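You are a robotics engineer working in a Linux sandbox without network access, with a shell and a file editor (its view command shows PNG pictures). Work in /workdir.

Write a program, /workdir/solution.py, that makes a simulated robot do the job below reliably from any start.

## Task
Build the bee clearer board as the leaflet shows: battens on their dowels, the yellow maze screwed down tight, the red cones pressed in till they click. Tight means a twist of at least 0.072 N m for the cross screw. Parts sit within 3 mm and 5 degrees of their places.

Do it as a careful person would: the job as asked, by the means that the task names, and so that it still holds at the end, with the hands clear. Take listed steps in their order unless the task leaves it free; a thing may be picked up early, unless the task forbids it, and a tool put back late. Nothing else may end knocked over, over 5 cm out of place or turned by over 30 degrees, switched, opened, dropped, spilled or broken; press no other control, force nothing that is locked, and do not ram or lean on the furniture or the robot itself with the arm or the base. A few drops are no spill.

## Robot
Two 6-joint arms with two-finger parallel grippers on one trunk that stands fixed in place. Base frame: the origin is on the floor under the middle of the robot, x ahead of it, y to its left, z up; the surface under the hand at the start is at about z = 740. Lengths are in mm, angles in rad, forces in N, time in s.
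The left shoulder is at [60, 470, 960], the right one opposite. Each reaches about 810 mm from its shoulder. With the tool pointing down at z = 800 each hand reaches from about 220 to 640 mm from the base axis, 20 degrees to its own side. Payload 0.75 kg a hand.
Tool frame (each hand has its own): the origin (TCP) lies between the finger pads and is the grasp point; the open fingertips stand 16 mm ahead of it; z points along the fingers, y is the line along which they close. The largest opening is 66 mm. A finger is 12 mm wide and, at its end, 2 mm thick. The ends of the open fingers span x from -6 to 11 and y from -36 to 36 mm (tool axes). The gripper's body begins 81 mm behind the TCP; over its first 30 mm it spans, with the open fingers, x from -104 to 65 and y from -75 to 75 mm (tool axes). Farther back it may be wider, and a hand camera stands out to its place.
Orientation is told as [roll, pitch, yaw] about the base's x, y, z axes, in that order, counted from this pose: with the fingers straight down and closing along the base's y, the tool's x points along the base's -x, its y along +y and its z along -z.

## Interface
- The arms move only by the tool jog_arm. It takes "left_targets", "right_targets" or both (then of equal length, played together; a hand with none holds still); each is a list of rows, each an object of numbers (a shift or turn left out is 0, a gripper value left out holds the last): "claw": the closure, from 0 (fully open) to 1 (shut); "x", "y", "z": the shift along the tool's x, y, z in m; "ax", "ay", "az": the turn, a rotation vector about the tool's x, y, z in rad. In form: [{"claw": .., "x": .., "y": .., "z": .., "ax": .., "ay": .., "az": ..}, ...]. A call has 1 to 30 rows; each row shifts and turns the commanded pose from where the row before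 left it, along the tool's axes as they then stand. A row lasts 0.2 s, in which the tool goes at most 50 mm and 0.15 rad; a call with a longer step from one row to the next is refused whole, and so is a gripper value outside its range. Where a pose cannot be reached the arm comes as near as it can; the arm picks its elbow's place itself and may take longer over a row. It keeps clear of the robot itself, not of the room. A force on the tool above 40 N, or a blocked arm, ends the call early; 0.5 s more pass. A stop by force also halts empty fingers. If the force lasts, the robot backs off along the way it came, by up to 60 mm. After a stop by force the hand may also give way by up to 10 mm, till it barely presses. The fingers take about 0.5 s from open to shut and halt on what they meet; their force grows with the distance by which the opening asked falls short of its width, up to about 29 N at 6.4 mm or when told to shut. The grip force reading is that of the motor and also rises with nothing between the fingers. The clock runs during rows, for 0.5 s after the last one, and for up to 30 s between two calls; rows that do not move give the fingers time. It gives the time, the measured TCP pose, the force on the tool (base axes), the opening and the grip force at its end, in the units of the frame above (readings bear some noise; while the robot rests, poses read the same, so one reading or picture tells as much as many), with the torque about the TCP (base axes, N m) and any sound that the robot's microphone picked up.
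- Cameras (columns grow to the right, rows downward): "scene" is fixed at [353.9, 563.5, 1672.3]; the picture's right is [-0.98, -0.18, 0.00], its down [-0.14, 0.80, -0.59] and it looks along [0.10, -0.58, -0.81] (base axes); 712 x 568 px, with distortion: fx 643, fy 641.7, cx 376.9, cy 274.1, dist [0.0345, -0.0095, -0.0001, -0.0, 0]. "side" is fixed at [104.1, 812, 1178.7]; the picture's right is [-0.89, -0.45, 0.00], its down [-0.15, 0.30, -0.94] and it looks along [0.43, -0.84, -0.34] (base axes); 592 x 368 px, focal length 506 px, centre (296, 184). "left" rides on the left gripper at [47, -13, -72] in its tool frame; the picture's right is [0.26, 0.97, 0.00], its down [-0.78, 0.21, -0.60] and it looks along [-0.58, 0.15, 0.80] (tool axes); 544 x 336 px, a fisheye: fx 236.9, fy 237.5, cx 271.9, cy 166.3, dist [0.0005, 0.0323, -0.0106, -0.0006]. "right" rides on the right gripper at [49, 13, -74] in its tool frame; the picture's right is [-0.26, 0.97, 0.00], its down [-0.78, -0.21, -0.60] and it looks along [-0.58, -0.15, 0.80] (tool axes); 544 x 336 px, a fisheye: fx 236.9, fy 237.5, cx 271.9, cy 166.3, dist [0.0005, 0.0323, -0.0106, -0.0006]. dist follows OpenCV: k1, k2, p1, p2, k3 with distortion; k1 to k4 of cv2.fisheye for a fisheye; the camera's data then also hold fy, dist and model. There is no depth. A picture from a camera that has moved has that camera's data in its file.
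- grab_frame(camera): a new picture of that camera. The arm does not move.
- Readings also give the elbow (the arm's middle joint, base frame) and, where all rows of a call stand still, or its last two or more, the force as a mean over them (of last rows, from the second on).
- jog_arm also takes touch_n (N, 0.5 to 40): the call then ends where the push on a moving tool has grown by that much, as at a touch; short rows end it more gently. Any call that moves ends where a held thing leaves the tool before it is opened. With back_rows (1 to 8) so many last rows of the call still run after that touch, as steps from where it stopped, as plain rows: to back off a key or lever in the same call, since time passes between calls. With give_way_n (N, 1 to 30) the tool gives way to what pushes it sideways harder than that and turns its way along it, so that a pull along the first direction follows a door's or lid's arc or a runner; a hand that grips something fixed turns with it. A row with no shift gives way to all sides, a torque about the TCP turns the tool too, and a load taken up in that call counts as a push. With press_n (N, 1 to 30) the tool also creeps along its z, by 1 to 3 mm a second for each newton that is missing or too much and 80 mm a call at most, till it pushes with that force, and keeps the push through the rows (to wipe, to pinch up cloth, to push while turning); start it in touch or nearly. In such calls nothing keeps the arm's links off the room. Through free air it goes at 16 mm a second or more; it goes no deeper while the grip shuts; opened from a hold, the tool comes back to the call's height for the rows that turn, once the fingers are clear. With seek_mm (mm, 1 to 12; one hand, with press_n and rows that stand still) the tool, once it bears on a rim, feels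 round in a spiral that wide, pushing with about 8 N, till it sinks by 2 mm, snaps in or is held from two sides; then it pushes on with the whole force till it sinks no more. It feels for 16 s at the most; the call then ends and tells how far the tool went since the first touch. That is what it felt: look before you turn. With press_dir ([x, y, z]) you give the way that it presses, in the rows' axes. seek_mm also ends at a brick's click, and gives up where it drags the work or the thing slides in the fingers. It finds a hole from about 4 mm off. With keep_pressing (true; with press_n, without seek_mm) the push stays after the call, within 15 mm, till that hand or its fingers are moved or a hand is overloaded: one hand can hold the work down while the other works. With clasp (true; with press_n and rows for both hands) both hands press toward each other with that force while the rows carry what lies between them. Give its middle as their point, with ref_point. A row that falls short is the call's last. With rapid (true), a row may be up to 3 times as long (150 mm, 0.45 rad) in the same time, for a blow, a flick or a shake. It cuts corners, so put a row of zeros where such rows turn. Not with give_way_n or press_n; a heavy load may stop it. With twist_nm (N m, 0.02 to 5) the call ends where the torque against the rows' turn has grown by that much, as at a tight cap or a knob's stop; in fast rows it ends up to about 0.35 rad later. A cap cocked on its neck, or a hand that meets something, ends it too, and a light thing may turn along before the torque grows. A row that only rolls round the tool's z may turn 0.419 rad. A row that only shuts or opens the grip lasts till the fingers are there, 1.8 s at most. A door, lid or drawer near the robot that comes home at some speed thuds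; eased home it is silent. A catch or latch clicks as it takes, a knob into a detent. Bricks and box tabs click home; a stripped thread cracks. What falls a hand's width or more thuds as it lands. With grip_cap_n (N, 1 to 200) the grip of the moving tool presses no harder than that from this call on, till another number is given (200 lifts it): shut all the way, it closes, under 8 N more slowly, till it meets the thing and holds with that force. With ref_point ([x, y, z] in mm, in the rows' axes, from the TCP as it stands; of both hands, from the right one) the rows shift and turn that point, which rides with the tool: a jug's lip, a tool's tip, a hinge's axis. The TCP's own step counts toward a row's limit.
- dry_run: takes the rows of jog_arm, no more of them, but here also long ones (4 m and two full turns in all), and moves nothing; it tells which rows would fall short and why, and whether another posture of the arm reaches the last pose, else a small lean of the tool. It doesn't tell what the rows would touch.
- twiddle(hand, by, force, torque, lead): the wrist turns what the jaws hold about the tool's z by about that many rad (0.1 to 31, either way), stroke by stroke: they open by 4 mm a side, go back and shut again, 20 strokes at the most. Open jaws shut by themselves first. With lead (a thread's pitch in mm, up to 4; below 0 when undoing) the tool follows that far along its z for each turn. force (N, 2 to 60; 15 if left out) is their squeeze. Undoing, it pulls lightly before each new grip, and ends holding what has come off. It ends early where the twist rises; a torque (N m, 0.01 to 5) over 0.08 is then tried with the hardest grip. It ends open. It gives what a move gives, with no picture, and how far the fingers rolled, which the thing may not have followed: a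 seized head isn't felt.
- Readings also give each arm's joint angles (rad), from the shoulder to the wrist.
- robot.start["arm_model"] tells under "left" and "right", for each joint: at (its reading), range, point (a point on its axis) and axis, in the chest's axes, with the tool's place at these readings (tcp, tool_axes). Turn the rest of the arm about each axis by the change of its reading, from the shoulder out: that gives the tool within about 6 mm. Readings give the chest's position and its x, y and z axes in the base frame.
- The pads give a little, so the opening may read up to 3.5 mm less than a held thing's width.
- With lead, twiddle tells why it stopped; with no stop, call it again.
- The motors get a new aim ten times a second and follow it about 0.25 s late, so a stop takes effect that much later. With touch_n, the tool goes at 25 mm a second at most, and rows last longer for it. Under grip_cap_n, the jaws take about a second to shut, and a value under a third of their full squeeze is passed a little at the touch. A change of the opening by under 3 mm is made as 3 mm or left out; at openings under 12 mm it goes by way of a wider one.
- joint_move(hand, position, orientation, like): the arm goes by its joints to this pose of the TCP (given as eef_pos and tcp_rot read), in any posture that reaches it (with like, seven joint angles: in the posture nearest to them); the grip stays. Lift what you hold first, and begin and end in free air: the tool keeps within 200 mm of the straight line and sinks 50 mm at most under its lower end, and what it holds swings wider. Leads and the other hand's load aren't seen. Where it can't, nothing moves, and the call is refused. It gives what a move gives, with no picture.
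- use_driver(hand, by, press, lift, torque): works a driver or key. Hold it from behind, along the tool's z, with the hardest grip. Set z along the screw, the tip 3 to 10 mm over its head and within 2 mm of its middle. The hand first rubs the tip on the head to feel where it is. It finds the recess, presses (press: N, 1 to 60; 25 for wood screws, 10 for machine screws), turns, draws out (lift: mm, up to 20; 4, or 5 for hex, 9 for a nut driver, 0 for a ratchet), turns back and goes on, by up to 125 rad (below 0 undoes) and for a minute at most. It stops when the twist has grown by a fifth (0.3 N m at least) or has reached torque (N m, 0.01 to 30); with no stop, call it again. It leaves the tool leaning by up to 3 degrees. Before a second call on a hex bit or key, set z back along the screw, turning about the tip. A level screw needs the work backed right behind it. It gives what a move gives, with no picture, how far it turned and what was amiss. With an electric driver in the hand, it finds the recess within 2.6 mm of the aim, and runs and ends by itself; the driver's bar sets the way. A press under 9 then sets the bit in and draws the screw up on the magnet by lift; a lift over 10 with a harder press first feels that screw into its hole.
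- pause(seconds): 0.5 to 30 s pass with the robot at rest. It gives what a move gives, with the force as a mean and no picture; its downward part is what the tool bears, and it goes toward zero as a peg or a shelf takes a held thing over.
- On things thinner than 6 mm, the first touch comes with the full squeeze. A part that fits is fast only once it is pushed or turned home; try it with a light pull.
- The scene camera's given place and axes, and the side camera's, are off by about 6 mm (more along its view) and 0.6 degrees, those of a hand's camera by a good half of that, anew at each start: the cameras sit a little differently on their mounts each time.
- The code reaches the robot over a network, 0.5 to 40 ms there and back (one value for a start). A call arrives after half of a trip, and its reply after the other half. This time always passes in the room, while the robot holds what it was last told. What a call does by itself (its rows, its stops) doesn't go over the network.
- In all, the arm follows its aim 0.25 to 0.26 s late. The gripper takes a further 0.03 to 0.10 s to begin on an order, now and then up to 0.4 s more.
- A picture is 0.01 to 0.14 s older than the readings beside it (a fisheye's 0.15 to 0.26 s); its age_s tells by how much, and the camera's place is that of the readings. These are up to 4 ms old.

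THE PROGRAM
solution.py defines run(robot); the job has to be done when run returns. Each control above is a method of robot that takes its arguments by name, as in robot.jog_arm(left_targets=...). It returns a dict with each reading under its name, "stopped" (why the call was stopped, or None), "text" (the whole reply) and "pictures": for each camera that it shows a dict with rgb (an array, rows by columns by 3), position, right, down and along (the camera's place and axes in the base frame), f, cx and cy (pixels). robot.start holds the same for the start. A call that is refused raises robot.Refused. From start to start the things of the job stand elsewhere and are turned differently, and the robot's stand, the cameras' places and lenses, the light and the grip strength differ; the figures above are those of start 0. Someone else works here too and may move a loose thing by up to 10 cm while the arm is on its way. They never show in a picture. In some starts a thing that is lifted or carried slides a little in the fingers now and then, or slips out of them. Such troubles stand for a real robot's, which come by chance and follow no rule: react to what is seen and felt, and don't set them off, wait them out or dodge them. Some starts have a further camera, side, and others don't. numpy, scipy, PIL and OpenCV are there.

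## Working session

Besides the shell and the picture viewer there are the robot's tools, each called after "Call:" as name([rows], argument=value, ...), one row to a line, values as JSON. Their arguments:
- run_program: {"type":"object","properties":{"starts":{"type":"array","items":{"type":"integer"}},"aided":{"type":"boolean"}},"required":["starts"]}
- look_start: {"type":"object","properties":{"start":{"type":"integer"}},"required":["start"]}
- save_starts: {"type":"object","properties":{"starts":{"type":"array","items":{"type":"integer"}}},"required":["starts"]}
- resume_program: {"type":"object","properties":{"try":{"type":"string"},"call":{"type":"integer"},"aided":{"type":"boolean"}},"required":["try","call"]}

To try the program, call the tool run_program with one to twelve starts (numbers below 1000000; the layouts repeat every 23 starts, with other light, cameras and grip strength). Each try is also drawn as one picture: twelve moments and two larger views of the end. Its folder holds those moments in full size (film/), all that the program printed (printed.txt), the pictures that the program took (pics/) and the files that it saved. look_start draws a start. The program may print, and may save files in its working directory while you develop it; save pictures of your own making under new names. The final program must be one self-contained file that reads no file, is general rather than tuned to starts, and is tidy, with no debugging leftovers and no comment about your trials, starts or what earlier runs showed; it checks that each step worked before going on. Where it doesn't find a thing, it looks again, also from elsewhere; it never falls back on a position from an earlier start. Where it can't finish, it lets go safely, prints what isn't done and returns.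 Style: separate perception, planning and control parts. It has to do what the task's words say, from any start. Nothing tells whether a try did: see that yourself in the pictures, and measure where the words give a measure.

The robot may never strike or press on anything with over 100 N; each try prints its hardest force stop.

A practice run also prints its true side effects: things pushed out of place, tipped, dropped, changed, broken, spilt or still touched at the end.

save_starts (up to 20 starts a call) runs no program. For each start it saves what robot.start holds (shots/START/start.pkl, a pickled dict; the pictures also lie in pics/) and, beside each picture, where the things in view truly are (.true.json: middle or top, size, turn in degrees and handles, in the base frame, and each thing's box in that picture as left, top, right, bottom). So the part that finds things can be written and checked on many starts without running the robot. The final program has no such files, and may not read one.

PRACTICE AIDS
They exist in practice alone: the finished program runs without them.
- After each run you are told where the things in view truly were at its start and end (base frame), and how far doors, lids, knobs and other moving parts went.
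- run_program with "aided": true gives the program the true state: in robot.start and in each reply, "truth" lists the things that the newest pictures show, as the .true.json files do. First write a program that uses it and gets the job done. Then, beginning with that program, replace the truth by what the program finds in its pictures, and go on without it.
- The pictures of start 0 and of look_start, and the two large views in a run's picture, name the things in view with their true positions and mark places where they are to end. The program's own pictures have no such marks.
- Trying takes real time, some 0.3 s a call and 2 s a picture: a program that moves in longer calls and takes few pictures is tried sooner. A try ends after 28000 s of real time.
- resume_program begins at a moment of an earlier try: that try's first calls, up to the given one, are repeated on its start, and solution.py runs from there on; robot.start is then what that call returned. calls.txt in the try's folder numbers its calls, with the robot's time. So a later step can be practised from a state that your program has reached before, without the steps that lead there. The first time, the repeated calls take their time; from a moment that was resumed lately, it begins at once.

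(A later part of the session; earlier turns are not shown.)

View /workdir/v/a.png

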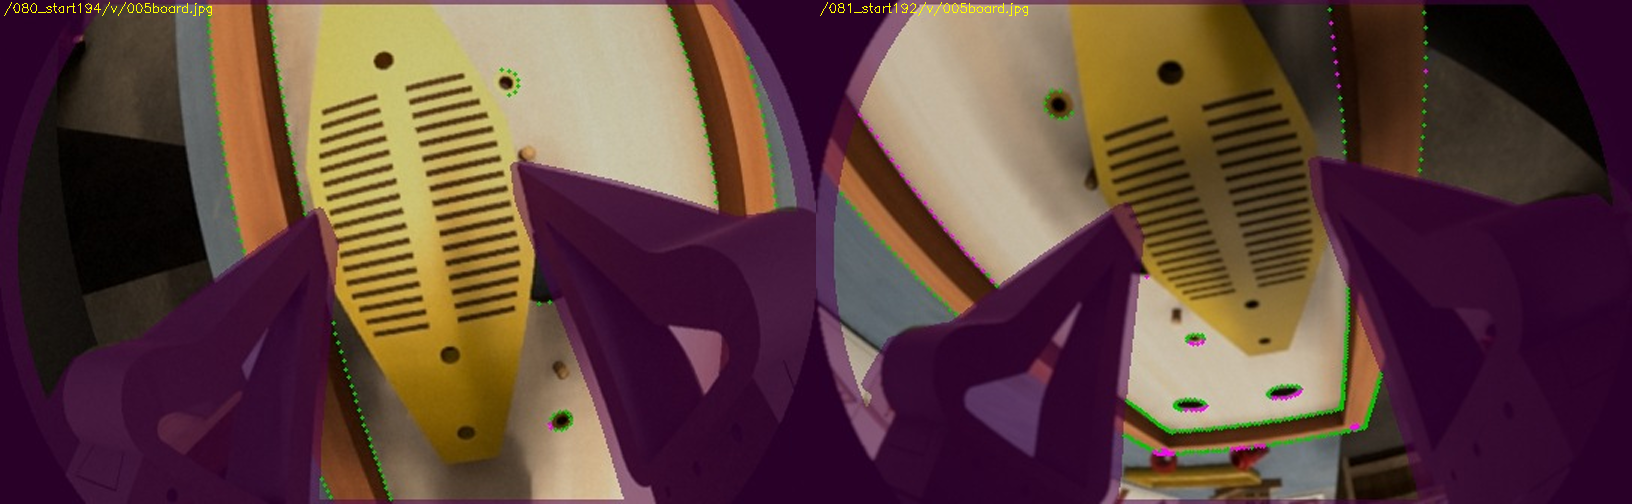

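```bash
cd /workdir; cat src/00_head.py src/10_geometry.py; sed -n 168,345p src/20_shapes.py
```

```text
"""Builds the bee clearer board with two soft arms and their hand cameras.

The leaflet's order is kept: long battens, short battens, maze, screws, cones.
The file has these parts: geometry and the parts' shapes, perception (fitting the shapes to
pictures), planning (reach, grips, free room), control (moving the arms) and the job itself.
Lengths are in mm and angles in rad.
"""
import collections
import contextlib
import functools
import itertools
import re

import cv2
import numpy as np
from scipy import ndimage
from scipy.spatial.transform import Rotation


# ======================================================================================
# Geometry
# ======================================================================================

EX, EY, EZ = np.eye(3)
DOWN = np.diag([-1.0, 1.0, -1.0])          # the tool's axes with the fingers straight down
HANDS = ("left", "right")
deg = np.radians


def rot(vector):
    return cv2.Rodrigues(np.asarray(vector, float))[0]


def rotvec(matrix):
    return Rotation.from_matrix(matrix).as_rotvec()


def rot_y(angle):
    c, s = np.cos(angle), np.sin(angle)
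    return np.array([[c, 0, s], [0, 1, 0], [-s, 0, c]])


def rot_z(angle):
    c, s = np.cos(angle), np.sin(angle)
    return np.array([[c, -s, 0], [s, c, 0], [0, 0, 1]])


def pose(position=(0, 0, 0), axes=None):
    """A 4 x 4 pose from a position and a rotation matrix."""
    result = np.eye(4)
    result[:3, 3] = position
    if axes is not None:
        result[:3, :3] = axes
    return result


def flat_pose(x, y, z, yaw):
    return pose((x, y, z), rot_z(yaw))


def inverse(frame):
    return pose(-frame[:3, :3].T @ frame[:3, 3], frame[:3, :3].T)


def apply(frame, points):
    return np.asarray(points, float) @ frame[:3, :3].T + frame[:3, 3]


def shifted(frame, shift):
    return pose(frame[:3, 3] + shift, frame[:3, :3])


def nudged(frame, twist):
    """The frame shifted by twist[:3] and turned about its origin by twist[3:] (outer axes)."""
    return pose(frame[:3, 3] + twist[:3], rot(twist[3:]) @ frame[:3, :3])


def raised(frame, height):
    return shifted(frame, height * EZ)


def twist_between(start, end):
    return np.r_[end[:3, 3] - start[:3, 3], rotvec(end[:3, :3] @ start[:3, :3].T)]


def yaw_of(frame):
    return np.arctan2(frame[1, 0], frame[0, 0])


def heading_of(vector):
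    return np.arctan2(vector[1], vector[0])


def tilt_of(frame):
    return np.arccos(np.clip(frame[2, 2], -1, 1))


def circle(count):
    return np.arange(count) * 2 * np.pi / count


def wrap(angle, period=2 * np.pi):
    return (angle + period / 2) % period - period / 2


def norm(vectors):
    return np.sqrt(np.einsum("...i,...i", vectors, vectors))


def cross(a, b):
    a, b = np.asarray(a), np.asarray(b)
    return a[..., [1, 2, 0]] * b[..., [2, 0, 1]] - a[..., [2, 0, 1]] * b[..., [1, 2, 0]]


def unit(vectors):
    return vectors / np.maximum(norm(vectors), 1e-9)[..., None]


def tool_axes(yaw, lean=0.0):
    """Fingers down, their tips swung by lean away from the camera's side, then turned by yaw."""
    return rot_z(yaw) @ rot_y(-lean) @ DOWN


class Kinematics:
    """One arm's chain: waist, shoulder, elbow and a three-joint wrist."""

    UPPER, FORE, HAND = np.array([60.0, 0.0, 300.0]), 300.0, 199.7
    TURNING = [0, 1, 3, 4, 5, 6]

    def __init__(self, model, chest):
        self.shoulder = np.array(model["point"][1]) + chest
        mirror = np.sign(model["axis"][0][2])
        self.signs = np.array([mirror, 1, 1, mirror, 1, mirror])
        ranges = np.sort(np.array(model["range"])[self.TURNING] * self.signs[:, None], axis=1)
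        self.low, self.high = ranges.T

    def joints(self, reading):
        return np.array(reading)[self.TURNING] * self.signs

    def chain(self, q):
        """The tool's pose, and a point on each joint's axis with that axis."""
        waist = rot_z(q[0])
        elbow = self.shoulder + waist @ rot_y(q[1]) @ self.UPPER
        fore = waist @ rot_y(q[1] + q[2])
        wrist = elbow + self.FORE * fore[:, 2]
        rolled = fore @ rot_z(q[3])
        axes = rolled @ rot_y(q[4]) @ rot_z(q[5])
        points = np.array([self.shoulder, self.shoulder, elbow, wrist, wrist, wrist])
        directions = np.array([EZ, waist[:, 1], waist[:, 1], fore[:, 2], rolled[:, 1], axes[:, 2]])
        return pose(wrist + self.HAND * axes[:, 2], axes), points, directions

    def forward(self, q):
        return self.chain(q)[0]

    def jacobian(self, q):
        tool, points, directions = self.chain(q)
        return np.hstack([cross(directions, tool[:3, 3] - points), directions]).T

    def postures(self, tools):
        """The joint angles for tool poses, and how far each puts the wrist from the shoulder."""
        wrist = tools[..., :3, 3] - self.HAND * tools[..., :3, 2] - self.shoulder
        upper, span = norm(self.UPPER), norm(wrist)
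        bend = np.arccos(np.clip((span ** 2 - upper ** 2 - self.FORE ** 2) / (2 * upper * self.FORE), -1, 1))
        kink = np.arctan2(self.UPPER[0], self.UPPER[2])
        waist = np.arctan2(wrist[..., 1], wrist[..., 0])
        lift = (np.arctan2(norm(wrist[..., :2]), wrist[..., 2]) - kink
                - np.arctan2(self.FORE * np.sin(bend), upper + self.FORE * np.cos(bend)))
        fore = Rotation.from_euler("ZY", np.stack([waist, lift + bend + kink], -1).reshape(-1, 2))
        rest = fore.inv().as_matrix().reshape(*waist.shape, 3, 3) @ tools[..., :3, :3]
        return np.stack([waist, lift, bend + kink, np.arctan2(rest[..., 1, 2], rest[..., 0, 2]),
                         np.arccos(np.clip(rest[..., 2, 2], -1, 1)),
                         np.arctan2(rest[..., 2, 1], -rest[..., 2, 0])], -1), span


class Lens:
    """Maps between a camera's own axes and its pixels."""

    def __init__(self, picture):
        self.focal = np.array([picture["f"], picture.get("fy", picture["f"])], float)
        self.centre = np.array([picture["cx"], picture["cy"]], float)
        self.dist = np.array(picture.get("dist", np.zeros(5)), float)
        self.fisheye = picture.get("model") == "fisheye"
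        self.size = np.array(picture["rgb"].shape[1::-1])

    def _fisheye_radius(self, angle):
        k, a2 = self.dist, angle * angle
        return angle * (1 + a2 * (k[0] + a2 * (k[1] + a2 * (k[2] + a2 * k[3]))))

    def _distort(self, xy):
        k, (x, y) = self.dist, np.moveaxis(xy, -1, 0)
        r2 = np.minimum(x * x + y * y, 1.5)
        radial = 1 + r2 * (k[0] + r2 * (k[1] + r2 * k[4]))
        return np.stack([x * radial + 2 * k[2] * x * y + k[3] * (r2 + 2 * x * x),
                         y * radial + k[2] * (r2 + 2 * y * y) + 2 * k[3] * x * y], -1)

    def project(self, points):
        if self.fisheye:
            off_axis = np.maximum(norm(points[..., :2]), 1e-9)
            angle = np.minimum(np.arctan2(off_axis, points[..., 2]), 1.5)
            xy = points[..., :2] * (self._fisheye_radius(angle) / off_axis)[..., None]
        else:
            xy = self._distort(points[..., :2] / np.maximum(points[..., 2:], 1.0))
        return xy * self.focal + self.centre

    def rays(self, pixels):
        target = (np.asarray(pixels, float) - self.centre) / self.focal
        if self.fisheye:
            radius = angle = norm(target)
            for _ in range(8):
                angle = angle + radius - self._fisheye_radius(angle)
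            return np.concatenate([unit(target) * np.sin(angle)[..., None],
                                   np.cos(angle)[..., None]], -1)
        xy = target
        for _ in range(8):
            xy = xy + target - self._distort(xy)
        return unit(np.concatenate([xy, np.ones_like(xy[..., :1])], -1))


def told_camera_pose(picture):
    axes = np.array([picture["right"], picture["down"], picture["along"]], float).T
    u, _, vt = np.linalg.svd(axes)
    return pose(picture["position"], u @ vt)


def told_tool_pose(reply, hand):
    turn = Rotation.from_euler("xyz", reply[hand + "_tcp_rot"]).as_matrix()
    return pose(reply[hand + "_eef_pos"], turn @ DOWN)


        return edges[~blocked(eye, edges[:, 0], self.blocks, -0.3)]


class Maze:
    """Origin in the middle of the underside, x along the length."""

    name = "maze"
    HEIGHT, PEG_HOLE, SCREW_HOLE = 10.0, 2.5, 2.45
    GRIPPED = (50, 58)
    CORNERS = [(82, -9), (82, 9), (18, 28), (-18, 28), (-82, 9), (-82, -9), (-18, -28), (18, -28)]

    def __init__(self):
        self.holes = np.array([side * Board.PEG * EX for side in (1, -1)])
        self.rings = [ring(np.array([side * x, 0, self.HEIGHT]), radius, -1, BRIGHT_YELLOW, 12, 2)
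                      for side in (1, -1)
                      for x, radius in ((Board.PEG, self.PEG_HOLE), (Board.INSERT, self.SCREW_HOLE))]
        self.blocks = np.array([[(-x, -y, 0), (x, y, self.HEIGHT)]
                                for x, y in ((82, 12), (68, 17), (50, 23), (30, 28))], float)

    def edges(self, eye):
        return np.concatenate([wall(a, b, 0, self.HEIGHT, eye, YELLOW, brow=BRIGHT_YELLOW)
                               for a, b in sides(self.CORNERS)] + self.rings)


class Cone:
    """Origin in the middle of the flange's underside, z towards the tip."""

    name = "cone"
    COLLAR, FLANGE, BAND, TIP, BAND_RADIUS = 6.2, 2.0, 13.3, 45.8, 14.7
    LYING_TILT, LYING_HEIGHT = deg(106.5), 17.0
    SECTIONS = [(-COLLAR, 12.4, 0, 12.4), (0, 17.9, FLANGE, 17.9), (FLANGE, BAND_RADIUS, BAND, 14.1),
                (BAND, 14.0, 30, 9.2), (30, 9.2, TIP, 4.7)]
    GRIPPED = (22, 38)
    blocks, holes = turned_blocks(SECTIONS), np.array([-COLLAR * EZ])

    def edges(self, eye):
        return turned_silhouette(self.SECTIONS, eye, RED)


class Screw:
    """Origin in the middle of the head's underside, z up."""

    name = "screw"
    LENGTH, HEAD, HEAD_RADIUS, PITCH = 16.0, 4.0, 4.3, 0.8
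    STANDING = 5.0                          # how proud its head stands when the thread first bears
    SECTIONS = [(-LENGTH, 1.8, 0.8 - LENGTH, 2.3), (0.8 - LENGTH, 2.3, 0, 2.3),
                (0, HEAD_RADIUS, 3.0, HEAD_RADIUS), (3.0, HEAD_RADIUS, HEAD, 3.5)]
    LYING_TILT = deg(82.5)
    GRIPPED = (5.5, 10)
    blocks, holes = turned_blocks(SECTIONS[1:]), np.array([-LENGTH * EZ])

    def __init__(self, head_tone=STEEL, shank_tone=STEEL):
        self.head_tone, self.shank_tone = head_tone, shank_tone

    def edges(self, eye):
        edges = turned_silhouette(self.SECTIONS, eye, self.shank_tone, 0.8)
        edges[edges[:, 0, 2] > -0.01, 3] = self.head_tone
        return edges


class ScrewBlock:
    """The block that the screws stand in. Origin in the middle of its underside."""

    name = "screw block"
    HALF, HEIGHT = (42.0, 13.0), 12.0
    SCREWS = [np.array([x, 0, 20.0]) for x in (22.0, -22.0)]
    SCREW_BLOCKS = np.array([[at - (4, 4, 8), at + (4, 4, 4)] for at in SCREWS])
    blocks = np.array([[(-42, -13, 0), (42, 13, HEIGHT)]])

    def edges(self, eye):
        edges = np.concatenate([wall(a, b, 0, self.HEIGHT, eye, BROWN, 2.5) for a, b in sides(rectangle(*self.HALF))])
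        return edges[~blocked(eye, edges[:, 0], self.SCREW_BLOCKS, 1.0)]


class Fingers:
    """The two fingers in the tool's axes; a finger's y counts from its pad."""

    TIP, PAD_MIDDLE, WIDEST = 16.0, 2.7, 66.0
    PAD = np.array([PAD_MIDDLE, 0, 10])
    LINES = [((8.68, 3.03, 14), (18.42, 23.3, -34), (1, 0.5, 0.3), 1.8),
             ((-3.26, 0.53, 11), (-23.31, 5.99, -45), (-1, -0.3, 0.3), 2.0),
             ((2, 0, 16), (7.5, 0, 16), (0, -0.3, 1), 0.7)]
    # Convex pieces, each between two rectangles (z, least x, most x, least y, most y).
    PIECES = [((16, -2.5, 8.4, 0, 2.4), (-38, -21, 19.3, 4, 25)),
              ((-38, -21, 20, 4, 25), (-48, -25, 27, 5, 27)),
              ((-48, -25, 27, 5, 27), (-58, -25, 27, 5, 26)),
              ((-58, -25, 24, 5, 26), (-80, -25, 23, 5, 25))]

    def __init__(self, opening):
        self.opening = opening

    def _on_both(self, points):
        points = np.asarray(points, float) + (0, self.opening / 2, 0)
        return [points, points * (1, -1, 1)]

    def edges(self, eye):
        return np.concatenate([
            line(*ends, np.multiply(outward, (1, side, 1)), DARK, step)
            for start, end, outward, step in self.LINES
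            for ends, side in zip(self._on_both([start, end]), (1, -1))])

    def hulls(self, layers=5):
        """Points that span each convex piece of each finger."""
        return [hull for low, high in self.PIECES for hull in self._on_both(
            [(x, y, z) for z, x0, x1, y0, y1 in np.linspace(low, high, layers)
             for x in np.linspace(x0, x1, 3) for y in (y0, y1)])]


BOARD, MAZE, CONE, SCREW, BLOCK = Board(), Maze(), Cone(), Screw(), ScrewBlock()
HELD_SCREW = Screw(SHADED_STEEL)
LONG = Batten("long batten", 520.0, laps_below=True)
SHORT = Batten("short batten", 210.0, laps_below=False)


Slot = collections.namedtuple("Slot", "name shape seats")       # seats: alike poses in the board's axes
SLOTS = (
    [Slot(f"{side} long batten", LONG, [pose((0, y, 0))])
     for side, y in (("near", Board.DOWEL[1]), ("far", -Board.DOWEL[1]))]
    + [Slot(f"{side} short batten", SHORT, [flat_pose(x, 0, 0, yaw) for yaw in deg([90, -90])])
       for side, x in (("left", Board.DOWEL[0]), ("right", -Board.DOWEL[0]))]
    + [Slot("maze", MAZE, [flat_pose(0, 0, 0, yaw) for yaw in circle(2)])]
    + [Slot(f"{side} screw", SCREW, [flat_pose(x, 0, Maze.HEIGHT, yaw) for yaw in circle(24)])
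       for side, x in (("left", Board.INSERT), ("right", -Board.INSERT))]
    + [Slot(f"cone {number + 1}", CONE, [flat_pose(x, y, 0, yaw) for yaw in circle(12)])
       for number, (x, y) in enumerate(Board.CONE_HOLES)])


class Lump:
    """Something that is only to be kept clear of."""

    name = "obstacle"

    def __init__(self, *blocks):
        self.blocks = np.array(blocks, float)


class Part:
    """A thing and where it is thought to be. It may ride on a carrier: the board or a hand."""

    def __init__(self, shape, local, carrier=None):
        self.shape, self.local, self.carrier = shape, local, carrier
        self.seat = None                    # its place on the board, once it is fitted there

    @property
    def frame(self):
        return self.local if self.carrier is None else self.carrier.frame @ self.local

    @frame.setter
    def frame(self, frame):
        self.local = frame if self.carrier is None else inverse(self.carrier.frame) @ frame

    def ride(self, carrier):
        frame, self.carrier = self.frame, carrier
        self.frame = frame


def hidden(eye, points, parts):
    """Which points the parts hide from the eye, or touch. The board blurs only those on its rim."""
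    result = np.zeros(len(points), bool)
    for part in parts:
        to_local = inverse(part.frame)
        local = apply(to_local, points)
        result |= blocked(apply(to_local, eye), local, part.shape.blocks, -0.9 if part.shape is BOARD else 0.9)
        if part.shape is BOARD:
            result |= (np.abs(local[:, 2]) < 4) & (np.abs((np.abs(local[:, :2]) - Board.HALF).max(1)) < 3)
    return result


class Assembly:
    """The board with the parts that are fitted to it, as one shape."""

    def __init__(self, fitted):
        self.pieces = [Part(BOARD, pose())] + [Part(part.shape, part.local) for part in fitted]

    def edges(self, eye):
        visible = []
        for piece in self.pieces:
            if piece.shape not in (CONE, SCREW):
```

```bash
cd /workdir && cat src/40_find.py src/80_survey.py
```

```text
# ======================================================================================
# Perception: finding things on the table
# ======================================================================================

class Chart:
    """The table from above, pieced together from views; the closest view counts most."""

    LOW, HIGH = np.array([170.0, -760.0]), np.array([900.0, 640.0])
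    BACK = 600.0                            # only behind this do leaflets stand

    def __init__(self, views, cell=3.0):
        self.views, self.cell = views, cell
        self.xs, self.ys = (np.arange(low, high, cell) for low, high in zip(self.LOW, self.HIGH))
        self.points = np.stack(np.meshgrid(self.xs, self.ys, [TABLE + Board.THICK], indexing="ij"), -1)[:, :, 0]
        self.colours, sharpness = [], []
        for view in views:
            sight = self.points - view.eye
            seen = ndimage.minimum_filter(view.sees(self.points), 3)
            sharpness.append(seen * -sight[..., 2] * 300 ** 2 / norm(sight) ** 3)
            self.colours.append(view.sample(view.project(self.points)))
        self.sharpness = np.array(sharpness, np.float32)
        self.seen = self.sharpness.max(0) > 0.06

    def blend(self, feature, favour=4.0):
        """A feature of each view's colours, averaged with favour for the sharper views."""
        weights = self.sharpness ** favour
        total = sum(weight * feature(colours) for weight, colours in zip(weights, self.colours))
        return total / (weights.sum(0) + 0.03 ** favour)

    def _rise(self, tone, axis):
        def rise(colours):
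            slopes = np.gradient(cv2.GaussianBlur(colours @ np.float32(tone), (0, 0), 0.7))
            return slopes[axis] / (np.hypot(*slopes) + 9)
        return cv2.GaussianBlur(self.blend(rise), (0, 0), 0.8)

    def outline_scores(self, shape):
        """For each cell, how well the shape's outline matches round it at best, and at which yaw."""
        edges = shape.edges(5000 * EZ)
        half = int(norm(edges[:, 0, :2]).max() / self.cell) + 2
        rises = [np.pad(self._rise(edges[0, 3], axis), half) for axis in (0, 1)]
        edges = edges[::1 + len(edges) // 60]
        pulls = -unit(edges[:, 2]) / len(edges)
        (rows, columns), yaws = self.seen.shape, np.arange(0, np.pi, min(2.2 / half, 0.1))
        scores = np.zeros((len(yaws), rows, columns), np.float32)
        for score, yaw in zip(scores, yaws):
            cells = np.rint(edges[:, 0] @ rot_z(yaw).T / self.cell).astype(int) + half
            for (row, column, _), pull in zip(cells, pulls @ rot_z(yaw).T):
                for rise, weight in zip(rises, pull):
                    cv2.scaleAdd(rise[row:row + rows, column:column + columns], weight, score, score)
        return scores.max(0), yaws[scores.argmax(0)]

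    def redness(self):
        feature = self.blend(lambda c: c @ np.float32([1, -2, 1]) / (c.sum(-1) + 30))
        return cv2.GaussianBlur(np.clip(feature, 0, 0.5), (0, 0), 7 / self.cell)

    def specks(self):
        """How much less blue light each cell has than all round it."""
        def darkness(colours):
            light = np.uint8(40 * np.log(colours[..., 2] + 8))
            around = cv2.morphologyEx(light, cv2.MORPH_CLOSE, np.ones((int(16 / self.cell) | 1,) * 2))
            return (around - light) / 40
        return cv2.GaussianBlur(self.blend(darkness, 1.0), (0, 0), 3 / self.cell)

    def peaks(self, scores, least, count):
        """The cells of the highest peaks."""
        top = (scores == ndimage.maximum_filter(scores, int(20 / self.cell) | 1)) & (scores > least)
        return [tuple(cell) for cell in np.argwhere(top)[np.argsort(-scores[top])[:count]]]

    def unlike_table(self):
        """The share of the views in which each cell is not the bare table, the bluest large thing in a view."""
        x, y = self.points[..., 0], self.points[..., 1]
        middle, shares = (x > 350) & (x < 700) & (np.abs(y) < 550), []
        for colours, sharpness in zip(self.colours, self.sharpness):
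            red, green, blue = np.moveaxis(cv2.GaussianBlur(colours, (0, 0), 0.7), -1, 0) + 8
            blueness, light = np.log(blue / red), np.log(green)
            table = middle & (sharpness > 0.06) & (blueness > -0.28) & (red < 235)
            blueness -= np.percentile(blueness[table], 70) if table.any() else 0.1
            around = cv2.medianBlur(np.uint8(40 * light), int(100 / self.cell) | 1) / 40
            white = (green > 190) & (blueness < -0.06) & (x > self.BACK)
            shares.append((blueness < -0.15) | (blueness > 0.3) | (light < around - 0.55) | white)
        return (self.sharpness * shares).sum(0) / (self.sharpness.sum(0) + 0.03)


def resting_height(point, board):
    """The height of what is under a point: the board or the table."""
    on_board = np.all(np.abs(apply(inverse(board.frame), point)[:2]) < Board.HALF)
    return TABLE + Board.THICK * on_board


def fit_in_views(views, shape, starts, prior, others):
    """Fits a shape in the views that show it best, one after the other. Gives its support and pose."""
    def shown(view):
        return np.linalg.det(EdgeSearch(view, shape, starts[0], others).hold() + 0.1 * np.eye(2))

    def latest(chain):
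        return max(chain[::-1], key=lambda fit: fit.good(0.6, 8))

    first, *more = sorted(views, key=shown, reverse=True)[:3]
    best = (0.0, None)
    fits = [fit_shape(first, shape, start, prior, others) for start in starts]
    for fit in sorted(fits, key=lambda fit: -fit.support * fit.found)[:3]:
        chain = [fit]
        for view in more:
            known = latest(chain)
            chain.append(fit_shape(view, shape, known.frame, known.covariance + prior / 10, others))
        found = sum(fit.found for fit in chain)
        support = found / (1 + sum(fit.found / fit.support for fit in chain if fit.found))
        if found > 10 and max(fit.weakest for fit in chain) > 0.5 and support > best[0]:
            best = (support, latest(chain).frame)
    return best


def find_board(view, shape, doubt, last):
    """The board's pose from a view whose camera is known only within doubt, or None."""
    chart = Chart([view], 5.0)
    scores, yaws = chart.outline_scores(BOARD)
    guesses = [(pose(chart.points[cell], rot_z(yaws[cell])), spread(6, 1, 0.002, 0.03))
               for cell in chart.peaks(scores, 0.1, 4)]
    for start, prior in guesses + [(last, spread(40, 1, 0.002, 0.12))] * (last is not None):
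        lever = carried(view.eye, start[:3, 3])
        fit = best_fit(view, shape, [start] * 4, prior + lever @ doubt @ lever.T)
        note("find board", view, fit, start)  # DEV
        if fit.good(0.55, 60) and fit.weakest > 0.35:
            sight = fit.frame[:3, 3] - view.eye
            middle = view.eye + sight * (TABLE + Board.THICK - view.eye[2]) / sight[2]
            return pose(middle, rot_z(yaw_of(fit.frame) % np.pi))
    return None


def find_parts(chart, shape, count, room, board, last_places):
    """The poses of up to so many things of a shape that the room does not know of yet.

    Round the places where such things were last, a fainter outline is worth a closer look.
    """
    if shape is CONE:
        scores, least, prior = chart.redness(), 0.15, spread(6, 0.7, 0.03, 0.25)
    else:
        (scores, yaws), least = chart.outline_scores(shape), 0.35
        prior = spread(3, 0.7, 0.003, 3 / shape.blocks[..., 0].max())
    known = [thing for thing in room.things if thing is not board and not isinstance(thing.shape, Lump)]
    scores *= room.on_table(chart.points, -20)
    scores[sum(norm(chart.points[..., :2] - place[:2]) < 25 for place in last_places) > 0] *= 1.6
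    scores[scores > least] *= room.distances(chart.points[scores > least] + 4 * EZ, known) > 5
    found = []
    for cell in chart.peaks(scores, least, 4 * count + 12):
        point = chart.points[cell] * (1, 1, 0)
        point[2] = resting_height(point, board)
        others = known + [Part(shape, frame) for frame in found]
        if len(found) == count or room.distances(point[None] + 5 * EZ, others)[0] < 3:
            continue
        if shape is CONE:
            starts = [lying_cone(point - 6 * rot_z(heading)[:, 0], heading) for heading in circle(12)]
            starts.append(pose(point + Cone.COLLAR * EZ))
        else:
            starts = [pose(point, rot_z(yaws[cell]))]
        support, frame = fit_in_views(chart.views, shape, starts, prior, others + [board])
        if support < 0.8 and point[2] > TABLE:
            askew = fit_in_views(chart.views, shape, starts, prior + spread(0, 5, 0.05, 0), others + [board])
            if askew[0] > support and askew[1][2, 3] > point[2] - 2:
                support, frame = askew
        note("find", shape.name, float(scores[cell]), point[:2], float(support))  # DEV
        if support > 0.66:
            found.append(squared_up(shape, frame))
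    return found


def screws_in_block(view, block):
    """The block's places at which a screw hides the black hole."""
    def light(x):
        points = ring(np.array([x, 0, ScrewBlock.HEIGHT]), 1.0, 1, PALE, 6)[:, 0]
        return view.sample(view.project(apply(block, points))[None]).mean()

    return [at for at in ScrewBlock.SCREWS if light(at[0]) > 0.65 * light(0.4 * at[0])]


def screw_on_ground(view, point, board):
    """A loose screw's shape: it is darker than the board, and also less blue than the table or its shadow."""
    red, _, blue = np.median(view.sample(view.project(ring(point, 16, 1, PALE)[None, :, 0]))[0], 0) + 1
    unshaded = 4 * np.array([blue, 0, -red]) / (red + blue)
    tone = DARK if resting_height(point, board) > TABLE else unshaded + 0.6 * DARK
    return Screw(tone, tone)


def find_loose_screw(chart, around, room, board):
    """The pose of a screw that lies or stands on the table or the board around a point, or None."""
    others = [thing for thing in room.things if thing is not board]
    scores = chart.specks() * room.on_table(chart.points, 5) * (norm((chart.points - around)[..., :2]) < 90)
    points = chart.points[scores > 0.1]
    scores[scores > 0.1] *= np.minimum(room.distances(points + 3 * EZ, others),
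                                       BOARD.gaps_to_marks(apply(inverse(board.frame), points))) > 4
    best = (0.7, None)
    for cell in chart.peaks(scores, 0.1, 6):
        point = chart.points[cell] * (1, 1, 0)
        point[2] = resting_height(point, board)
        shape = screw_on_ground(chart.views[chart.sharpness[:, cell[0], cell[1]].argmax()], point, board)
        starts = [lying_screw(point + 5 * rot_z(heading)[:, 0], heading) for heading in circle(16)]
        starts.append(pose(point + Screw.LENGTH * EZ))
        support, frame = fit_in_views(chart.views, shape, starts, spread(3, 0.5, 0.02, 0.2), ())
        note("find screw", float(scores[cell]), point[:2], float(support))  # DEV
        if support > best[0] and room.distances(apply(frame, [-6 * EZ]), others)[0] > 2:
            best = (support, squared_up(SCREW, frame))
    return best[1]


def find_table_edges(chart):
    """The x of the table's front edge and the y of its right edge; the arms' base plates are grey like it."""
    plates = (chart.points[..., 0] < 262) & (np.abs(chart.points[..., 1]) > 330)
    table = (chart.unlike_table < 0.5) & chart.seen & ~plates
    front = chart.xs[np.argmax(table.sum(1) > 220 / chart.cell)]
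    right = chart.ys[np.argmax(table.sum(0) > 200 / chart.cell)]
    return front, right


def easel_behind(chart, blob):
    """A slope that rises behind a blob's front edge, the only part of a tall thing that the chart shows in place."""
    columns = np.flatnonzero(blob.any(0))
    fronts = chart.points[blob.argmax(0)[columns], columns] * (1, 1, 0)
    lines = [pose(point, rot_z(yaw)) for point in fronts[::4] for yaw in deg(np.arange(-20, 21))]
    line = max(lines, key=lambda line: np.sum(np.abs(apply(inverse(line), fronts)[:, 0]) < 6))
    local = apply(inverse(line), fronts)
    along = local[np.abs(local[:, 0]) < 12, 1]
    steps = [((x - 3, along.min() - 5, 0), (200, along.max() + 5, 2 * x + 45)) for x in range(0, 121, 20)]
    return Part(Lump(*steps), raised(line, TABLE))


def shaft_of(chart, room, handle):
    """A box round the thin shaft that may stick out of a small thing, in a list."""
    def thinness(colours):
        light = np.log(colours[..., 1] + 8)
        return np.abs(light - cv2.medianBlur(light, 5))

    frames = [pose(handle.frame[:3, 3], rot_z(heading)) for heading in circle(60)]
    points = np.concatenate([apply(frame, [(x, 0, 5) for x in range(28, 66, 2)]) for frame in frames])
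    thin = ndimage.map_coordinates(chart.blend(thinness, 2.0), ((points[:, :2] - chart.LOW) / chart.cell).T, order=1)
    scores = np.sqrt(thin * (room.distances(points, room.things) > 7)).reshape(len(frames), -1).mean(1)
    return [Part(Lump(((20, -5, 0), (76, 5, 20))), frames[scores.argmax()])] if scores.max() > 0.3 else []


def find_lumps(chart, room):
    """Boxes round whatever else stands on the table; the large ones at the back count as easels."""
    strange = (chart.unlike_table > 0.7) & room.on_table(chart.points, 12)
    fitted = [thing for thing in room.things if thing.seat is not None]
    for things, margin in ((room.things, 9), (fitted, 22)):
        strange[strange] = room.distances(chart.points[strange], things) > margin
    labels, count = ndimage.label(ndimage.binary_opening(ndimage.binary_closing(strange), iterations=2))
    light, redness, lumps = chart.blend(lambda c: np.log(c[..., 1] + 8)), chart.redness(), []
    for label in range(1, count + 1):
        blob = labels == label
        points = chart.points[blob][:, :2]
        middle, sizes, angle = cv2.minAreaRect(np.float32(points))
        half = np.array(sizes) / 2 + chart.cell
        dark = light[blob].mean() < np.median(light[ndimage.binary_dilation(blob, iterations=10)]) - 0.08
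        if middle[0] > Chart.BACK + 80 and half.max() > 60:
            lumps.append(easel_behind(chart, blob))
        elif half.min() > 45 or (dark and redness[blob].mean() < 0.1):
            lumps.append(Part(Lump(((*-half, 0), (*half, 36))), flat_pose(*middle, TABLE, deg(angle))))
            if half.max() < 36:
                lumps += shaft_of(chart, room, lumps[-1])
    return lumps


# ======================================================================================
# Control: looking over the table
# ======================================================================================

Shot = collections.namedtuple("Shot", "view arm q shows_board")


class Survey:
    """Finds the board and everything round it, and calibrates the arms on the way."""

    # Stations: a point of the board as it first lay (x mirrored for the right arm), distance and turn.
    CLOSE = [(230, 20, 330, 0), (150, 0, 290, 0), (120, 30, 190, 0), (200, -20, 200, -0.7), (240, 70, 220, 1.2)]
    WIDE = [(150, 220, 280, 0.4), (400, 240, 280, 0), (370, 100, 270, 0), (370, -90, 270, 0)]
    OVER_THE_TABLE = [(400, 200, 930), (440, 130, 890), (430, 270, 900)]
    SHIFTS = [(0, 0), (-25, 20), (-50, -50), (-10, 45), (-5, -30)]

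    def __init__(self, hands):
        self.hands, self.rig, self.room, self.sight = hands, hands.rig, hands.room, hands.sight
        self.board, self.first_place, self.rounds = hands.board, None, 0
        self.places = []                    # of loose things, till they are found again
        self.screw_places = []              # where screws were lost
        self.distrust_calibration()

    @property
    def assembly_begun(self):
        return any(thing.seat is not None for thing in self.room.things)

    @property
    def screws_missing(self):
        return len(ScrewBlock.SCREWS) - len(self.room.of(SCREW))

    def distrust_calibration(self):
        """Makes the next look round measure the cameras and the arms afresh."""
        self.mounted, self.calibrated = [], False

    def look_round(self):
        """Brings the room up to date. Looks again from elsewhere while a part is missing."""
        for arm in self.rig.arms.values():
            if arm not in self.mounted:
                self._find_mount(arm)
            self.hands.park(arm)
        if not self.calibrated:
            self.sight.forget()
            self._find_board()
            if not self.assembly_begun:
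                self.first_place = self.board.frame
        for _ in range(2):
            shift, self.rounds = self.SHIFTS[self.rounds % len(self.SHIFTS)], self.rounds + 1
            shots = [shot for arm in self.rig.arms.values() for shot in self._shots(arm, shift)]
            for view, arm, q, _ in shots:
                view.camera = arm.model.tool(q) @ arm.model.mount
            chart = Chart([shot.view for shot in shots])
            if not self.calibrated:
                self.room.front, self.room.right = find_table_edges(chart)
                self.calibrated = True
            if self._take_stock(chart):
                break
        if self.room.of(BLOCK) and self.screws_missing:
            self._find_screws()

    def _find_mount(self, arm):
        """Finds how a hand's camera sits on it; the dark fingers show best against the table's middle."""
        self.hands.make_room_for([arm])
        found = []
        for x, y, z in self.OVER_THE_TABLE:
            self.hands.travel(arm, pose((x, y * np.sign(arm.shoulder[1]), z), DOWN), Fingers.WIDEST)
            picture = self.rig.picture(arm.hand)
            found.append(find_camera_mount(picture, told_tool_pose(self.rig.reply, arm.hand), arm.opening))
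            if found[-1][1].support > 0.94:
                break
        note("mount", [(m[:3, 3], fit.support) for m, fit in found])  # DEV
        arm.model.mount = max(found, key=lambda pair: pair[1].support)[0]
        self.mounted.append(arm)

    def _distant_views(self):
        """Views of the whole table with their cameras' doubt: the fixed cameras first, then the hands."""
        for camera in self.rig.fixed_cameras:
            picture = self.rig.picture(camera)
            yield View(picture, told_camera_pose(picture)), spread(6, 8, 0.011, 0.011)
        for arm, x in itertools.product(self.rig.arms.values(), (520, 440)):
            tool = looking_at(arm, np.array([x, 0.3 * arm.shoulder[1] - 60, TABLE]), 340)
            if tool is not None:
                self.hands.travel(arm, tool, Fingers.WIDEST)
                view = self.rig.look(arm)
                self.hands.park(arm)
                yield view, spread(8, 8, 0.05, 0.05)

    def _find_board(self):
        for view, doubt in self._distant_views():
            frame = find_board(view, self.sight.assembly, doubt, self.board.local)
            if frame is not None:
                self.board.frame = frame
                self.sight.calibration.board_may_have_moved(15, 0.02)
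                if self.board not in self.room.things:
                    self.room.things.append(self.board)
                return
        raise Mishap("the board is not to be seen")

    def _shot(self, arm, point, distance, turn):
        """Looks at a point, or somewhat to its left where the wall is in the way, if the arm can."""
        tools = [looking_at(arm, point + (0, aside, 0), distance, turn) for aside in (0, 25, 50)]
        tool = next((tool for tool in tools if tool is not None and arm.model.joints_for(tool) is not None
                     and self.room.hand_gap(tool, Fingers.WIDEST) > 5), None)
        if tool is None:
            return None
        self.hands.travel(arm, tool, Fingers.WIDEST)
        view = self.rig.look(arm)
        try:
            self.sight.board_in(arm, view)
        except Mishap:
            return Shot(view, arm, arm.q, False)
        return Shot(view, arm, arm.q, True)

    def _shots(self, arm, shift):
        """One arm's views from its stations."""
        side = np.sign(arm.shoulder[1])
        stations = [(self.board.frame, self.CLOSE[:1] if self.calibrated else self.CLOSE),
                    (self.first_place, self.CLOSE[1:2] * self.calibrated + self.WIDE)]
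        shots = [self._shot(arm, apply(frame, (side * (x + shift[0]), y + shift[1], 0)), distance, turn)
                 for frame, own in stations for x, y, distance, turn in own]
        shots = [shot for shot in shots if shot is not None]
        self.hands.park(arm)
        if sum(shot.shows_board for shot in shots) < (1 if self.calibrated else 4):
            self._find_board()
            raise Mishap(f"the {arm.hand} hand did not see the board")
        return shots

    def _take_stock(self, chart):
        """Finds all that is not fixed anew. Tells whether all parts are there."""
        room, complete = self.room, True
        blocks = room.of(BLOCK)
        self.places += [(thing.shape, thing.frame[:3, 3]) for thing in room.things if thing.seat is None]
        self.screw_places += [screw.frame[:3, 3] for screw in room.of(SCREW)
                              if screw.seat is None and screw.carrier not in blocks]
        room.things[:] = [thing for thing in room.things if thing.seat is not None
                          or thing in [self.board] + blocks or thing.carrier in blocks]
        for shape in (LONG, SHORT, MAZE, CONE, BLOCK):
            wanted = max(sum(slot.shape is shape for slot in SLOTS), 1) - len(room.of(shape))
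            places = [place for own, place in self.places if own is shape]
            frames = find_parts(chart, shape, wanted, room, self.board, places) if wanted else []
            complete &= len(frames) == wanted
            for part in [Part(shape, frame) for frame in frames]:
                room.things.append(part)
                self._note_carrier(part)
                for at in ScrewBlock.SCREWS if shape is BLOCK else ():
                    room.things.append(Part(SCREW, pose(at), part))
        room.things += find_lumps(chart, room)
        note("stock", chart, room)  # DEV
        self.places = [] if complete else self.places
        return complete

    def _note_carrier(self, part):
        if resting_height(part.frame[:3, 3], self.board) > TABLE:
            part.ride(self.board)

    def _close_shots(self, point, turns):
        """Views of a point from the nearer arm."""
        arm = min(self.rig.arms.values(), key=lambda arm: norm(arm.shoulder - point))
        self.hands.make_room_for([arm])
        shots = [self._shot(arm, point, 165, turn) for turn in turns]
        return [shot for shot in shots if shot is not None]

    def _find_screws(self):
        """Looks for lost screws: in the block, in the maze's holes, and round the places where they were lost."""
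        room, (block,) = self.room, self.room.of(BLOCK)
        for view, arm, _, _ in self._close_shots(block.frame[:3, 3], [0]):
            with contextlib.suppress(Mishap):
                filled = screws_in_block(view, self.sight.resting(arm, view, block))
                room.things[:] = [thing for thing in room.things if thing.carrier is not block]
                room.things += [Part(SCREW, pose(at), block) for at in filled]
        for seat in [slot.seats[0] for slot in SLOTS if slot.shape is SCREW]:
            point = (self.board.frame @ seat)[:3, 3]
            if self.screws_missing and any(norm((point - place)[:2]) < 8 for place in self.screw_places):
                self._look_into_maze(seat)
        asides = [np.zeros(3)] + [110 * rot_z(heading)[:, 0] for heading in circle(6)]
        for aside, place in itertools.product(asides, self.screw_places[::-1][:2]):
            if self.screws_missing:
                self._look_for_screw(place * (1, 1, 0) + aside + TABLE * EZ)
        self.screw_places = self.screw_places if self.screws_missing else []

    def _look_into_maze(self, seat):
        screw = Part(SCREW, raised(seat, Screw.STANDING), self.board)
        screw.seat = seat
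        if all(norm(other.frame[:3, 3] - screw.frame[:3, 3]) > 10 for other in self.room.of(SCREW)):
            for view, arm, _, _ in self._close_shots(screw.frame[:3, 3], [0]):
                with contextlib.suppress(Mishap):
                    self.sight.standing_proud(view, screw, self.sight.screw_seat(arm, view, seat), Screw.STANDING)
                    self.room.things.append(screw)

    def _look_for_screw(self, point):
        shots = self._close_shots(point, [0, 0.7, -0.7]) if self.room.on_table(point, 0) else []
        if shots:
            frame = find_loose_screw(Chart([shot.view for shot in shots], 2.0), point, self.room, self.board)
            if frame is not None:
                self.room.things.append(Part(SCREW, frame))
                self._note_carrier(self.room.things[-1])
```

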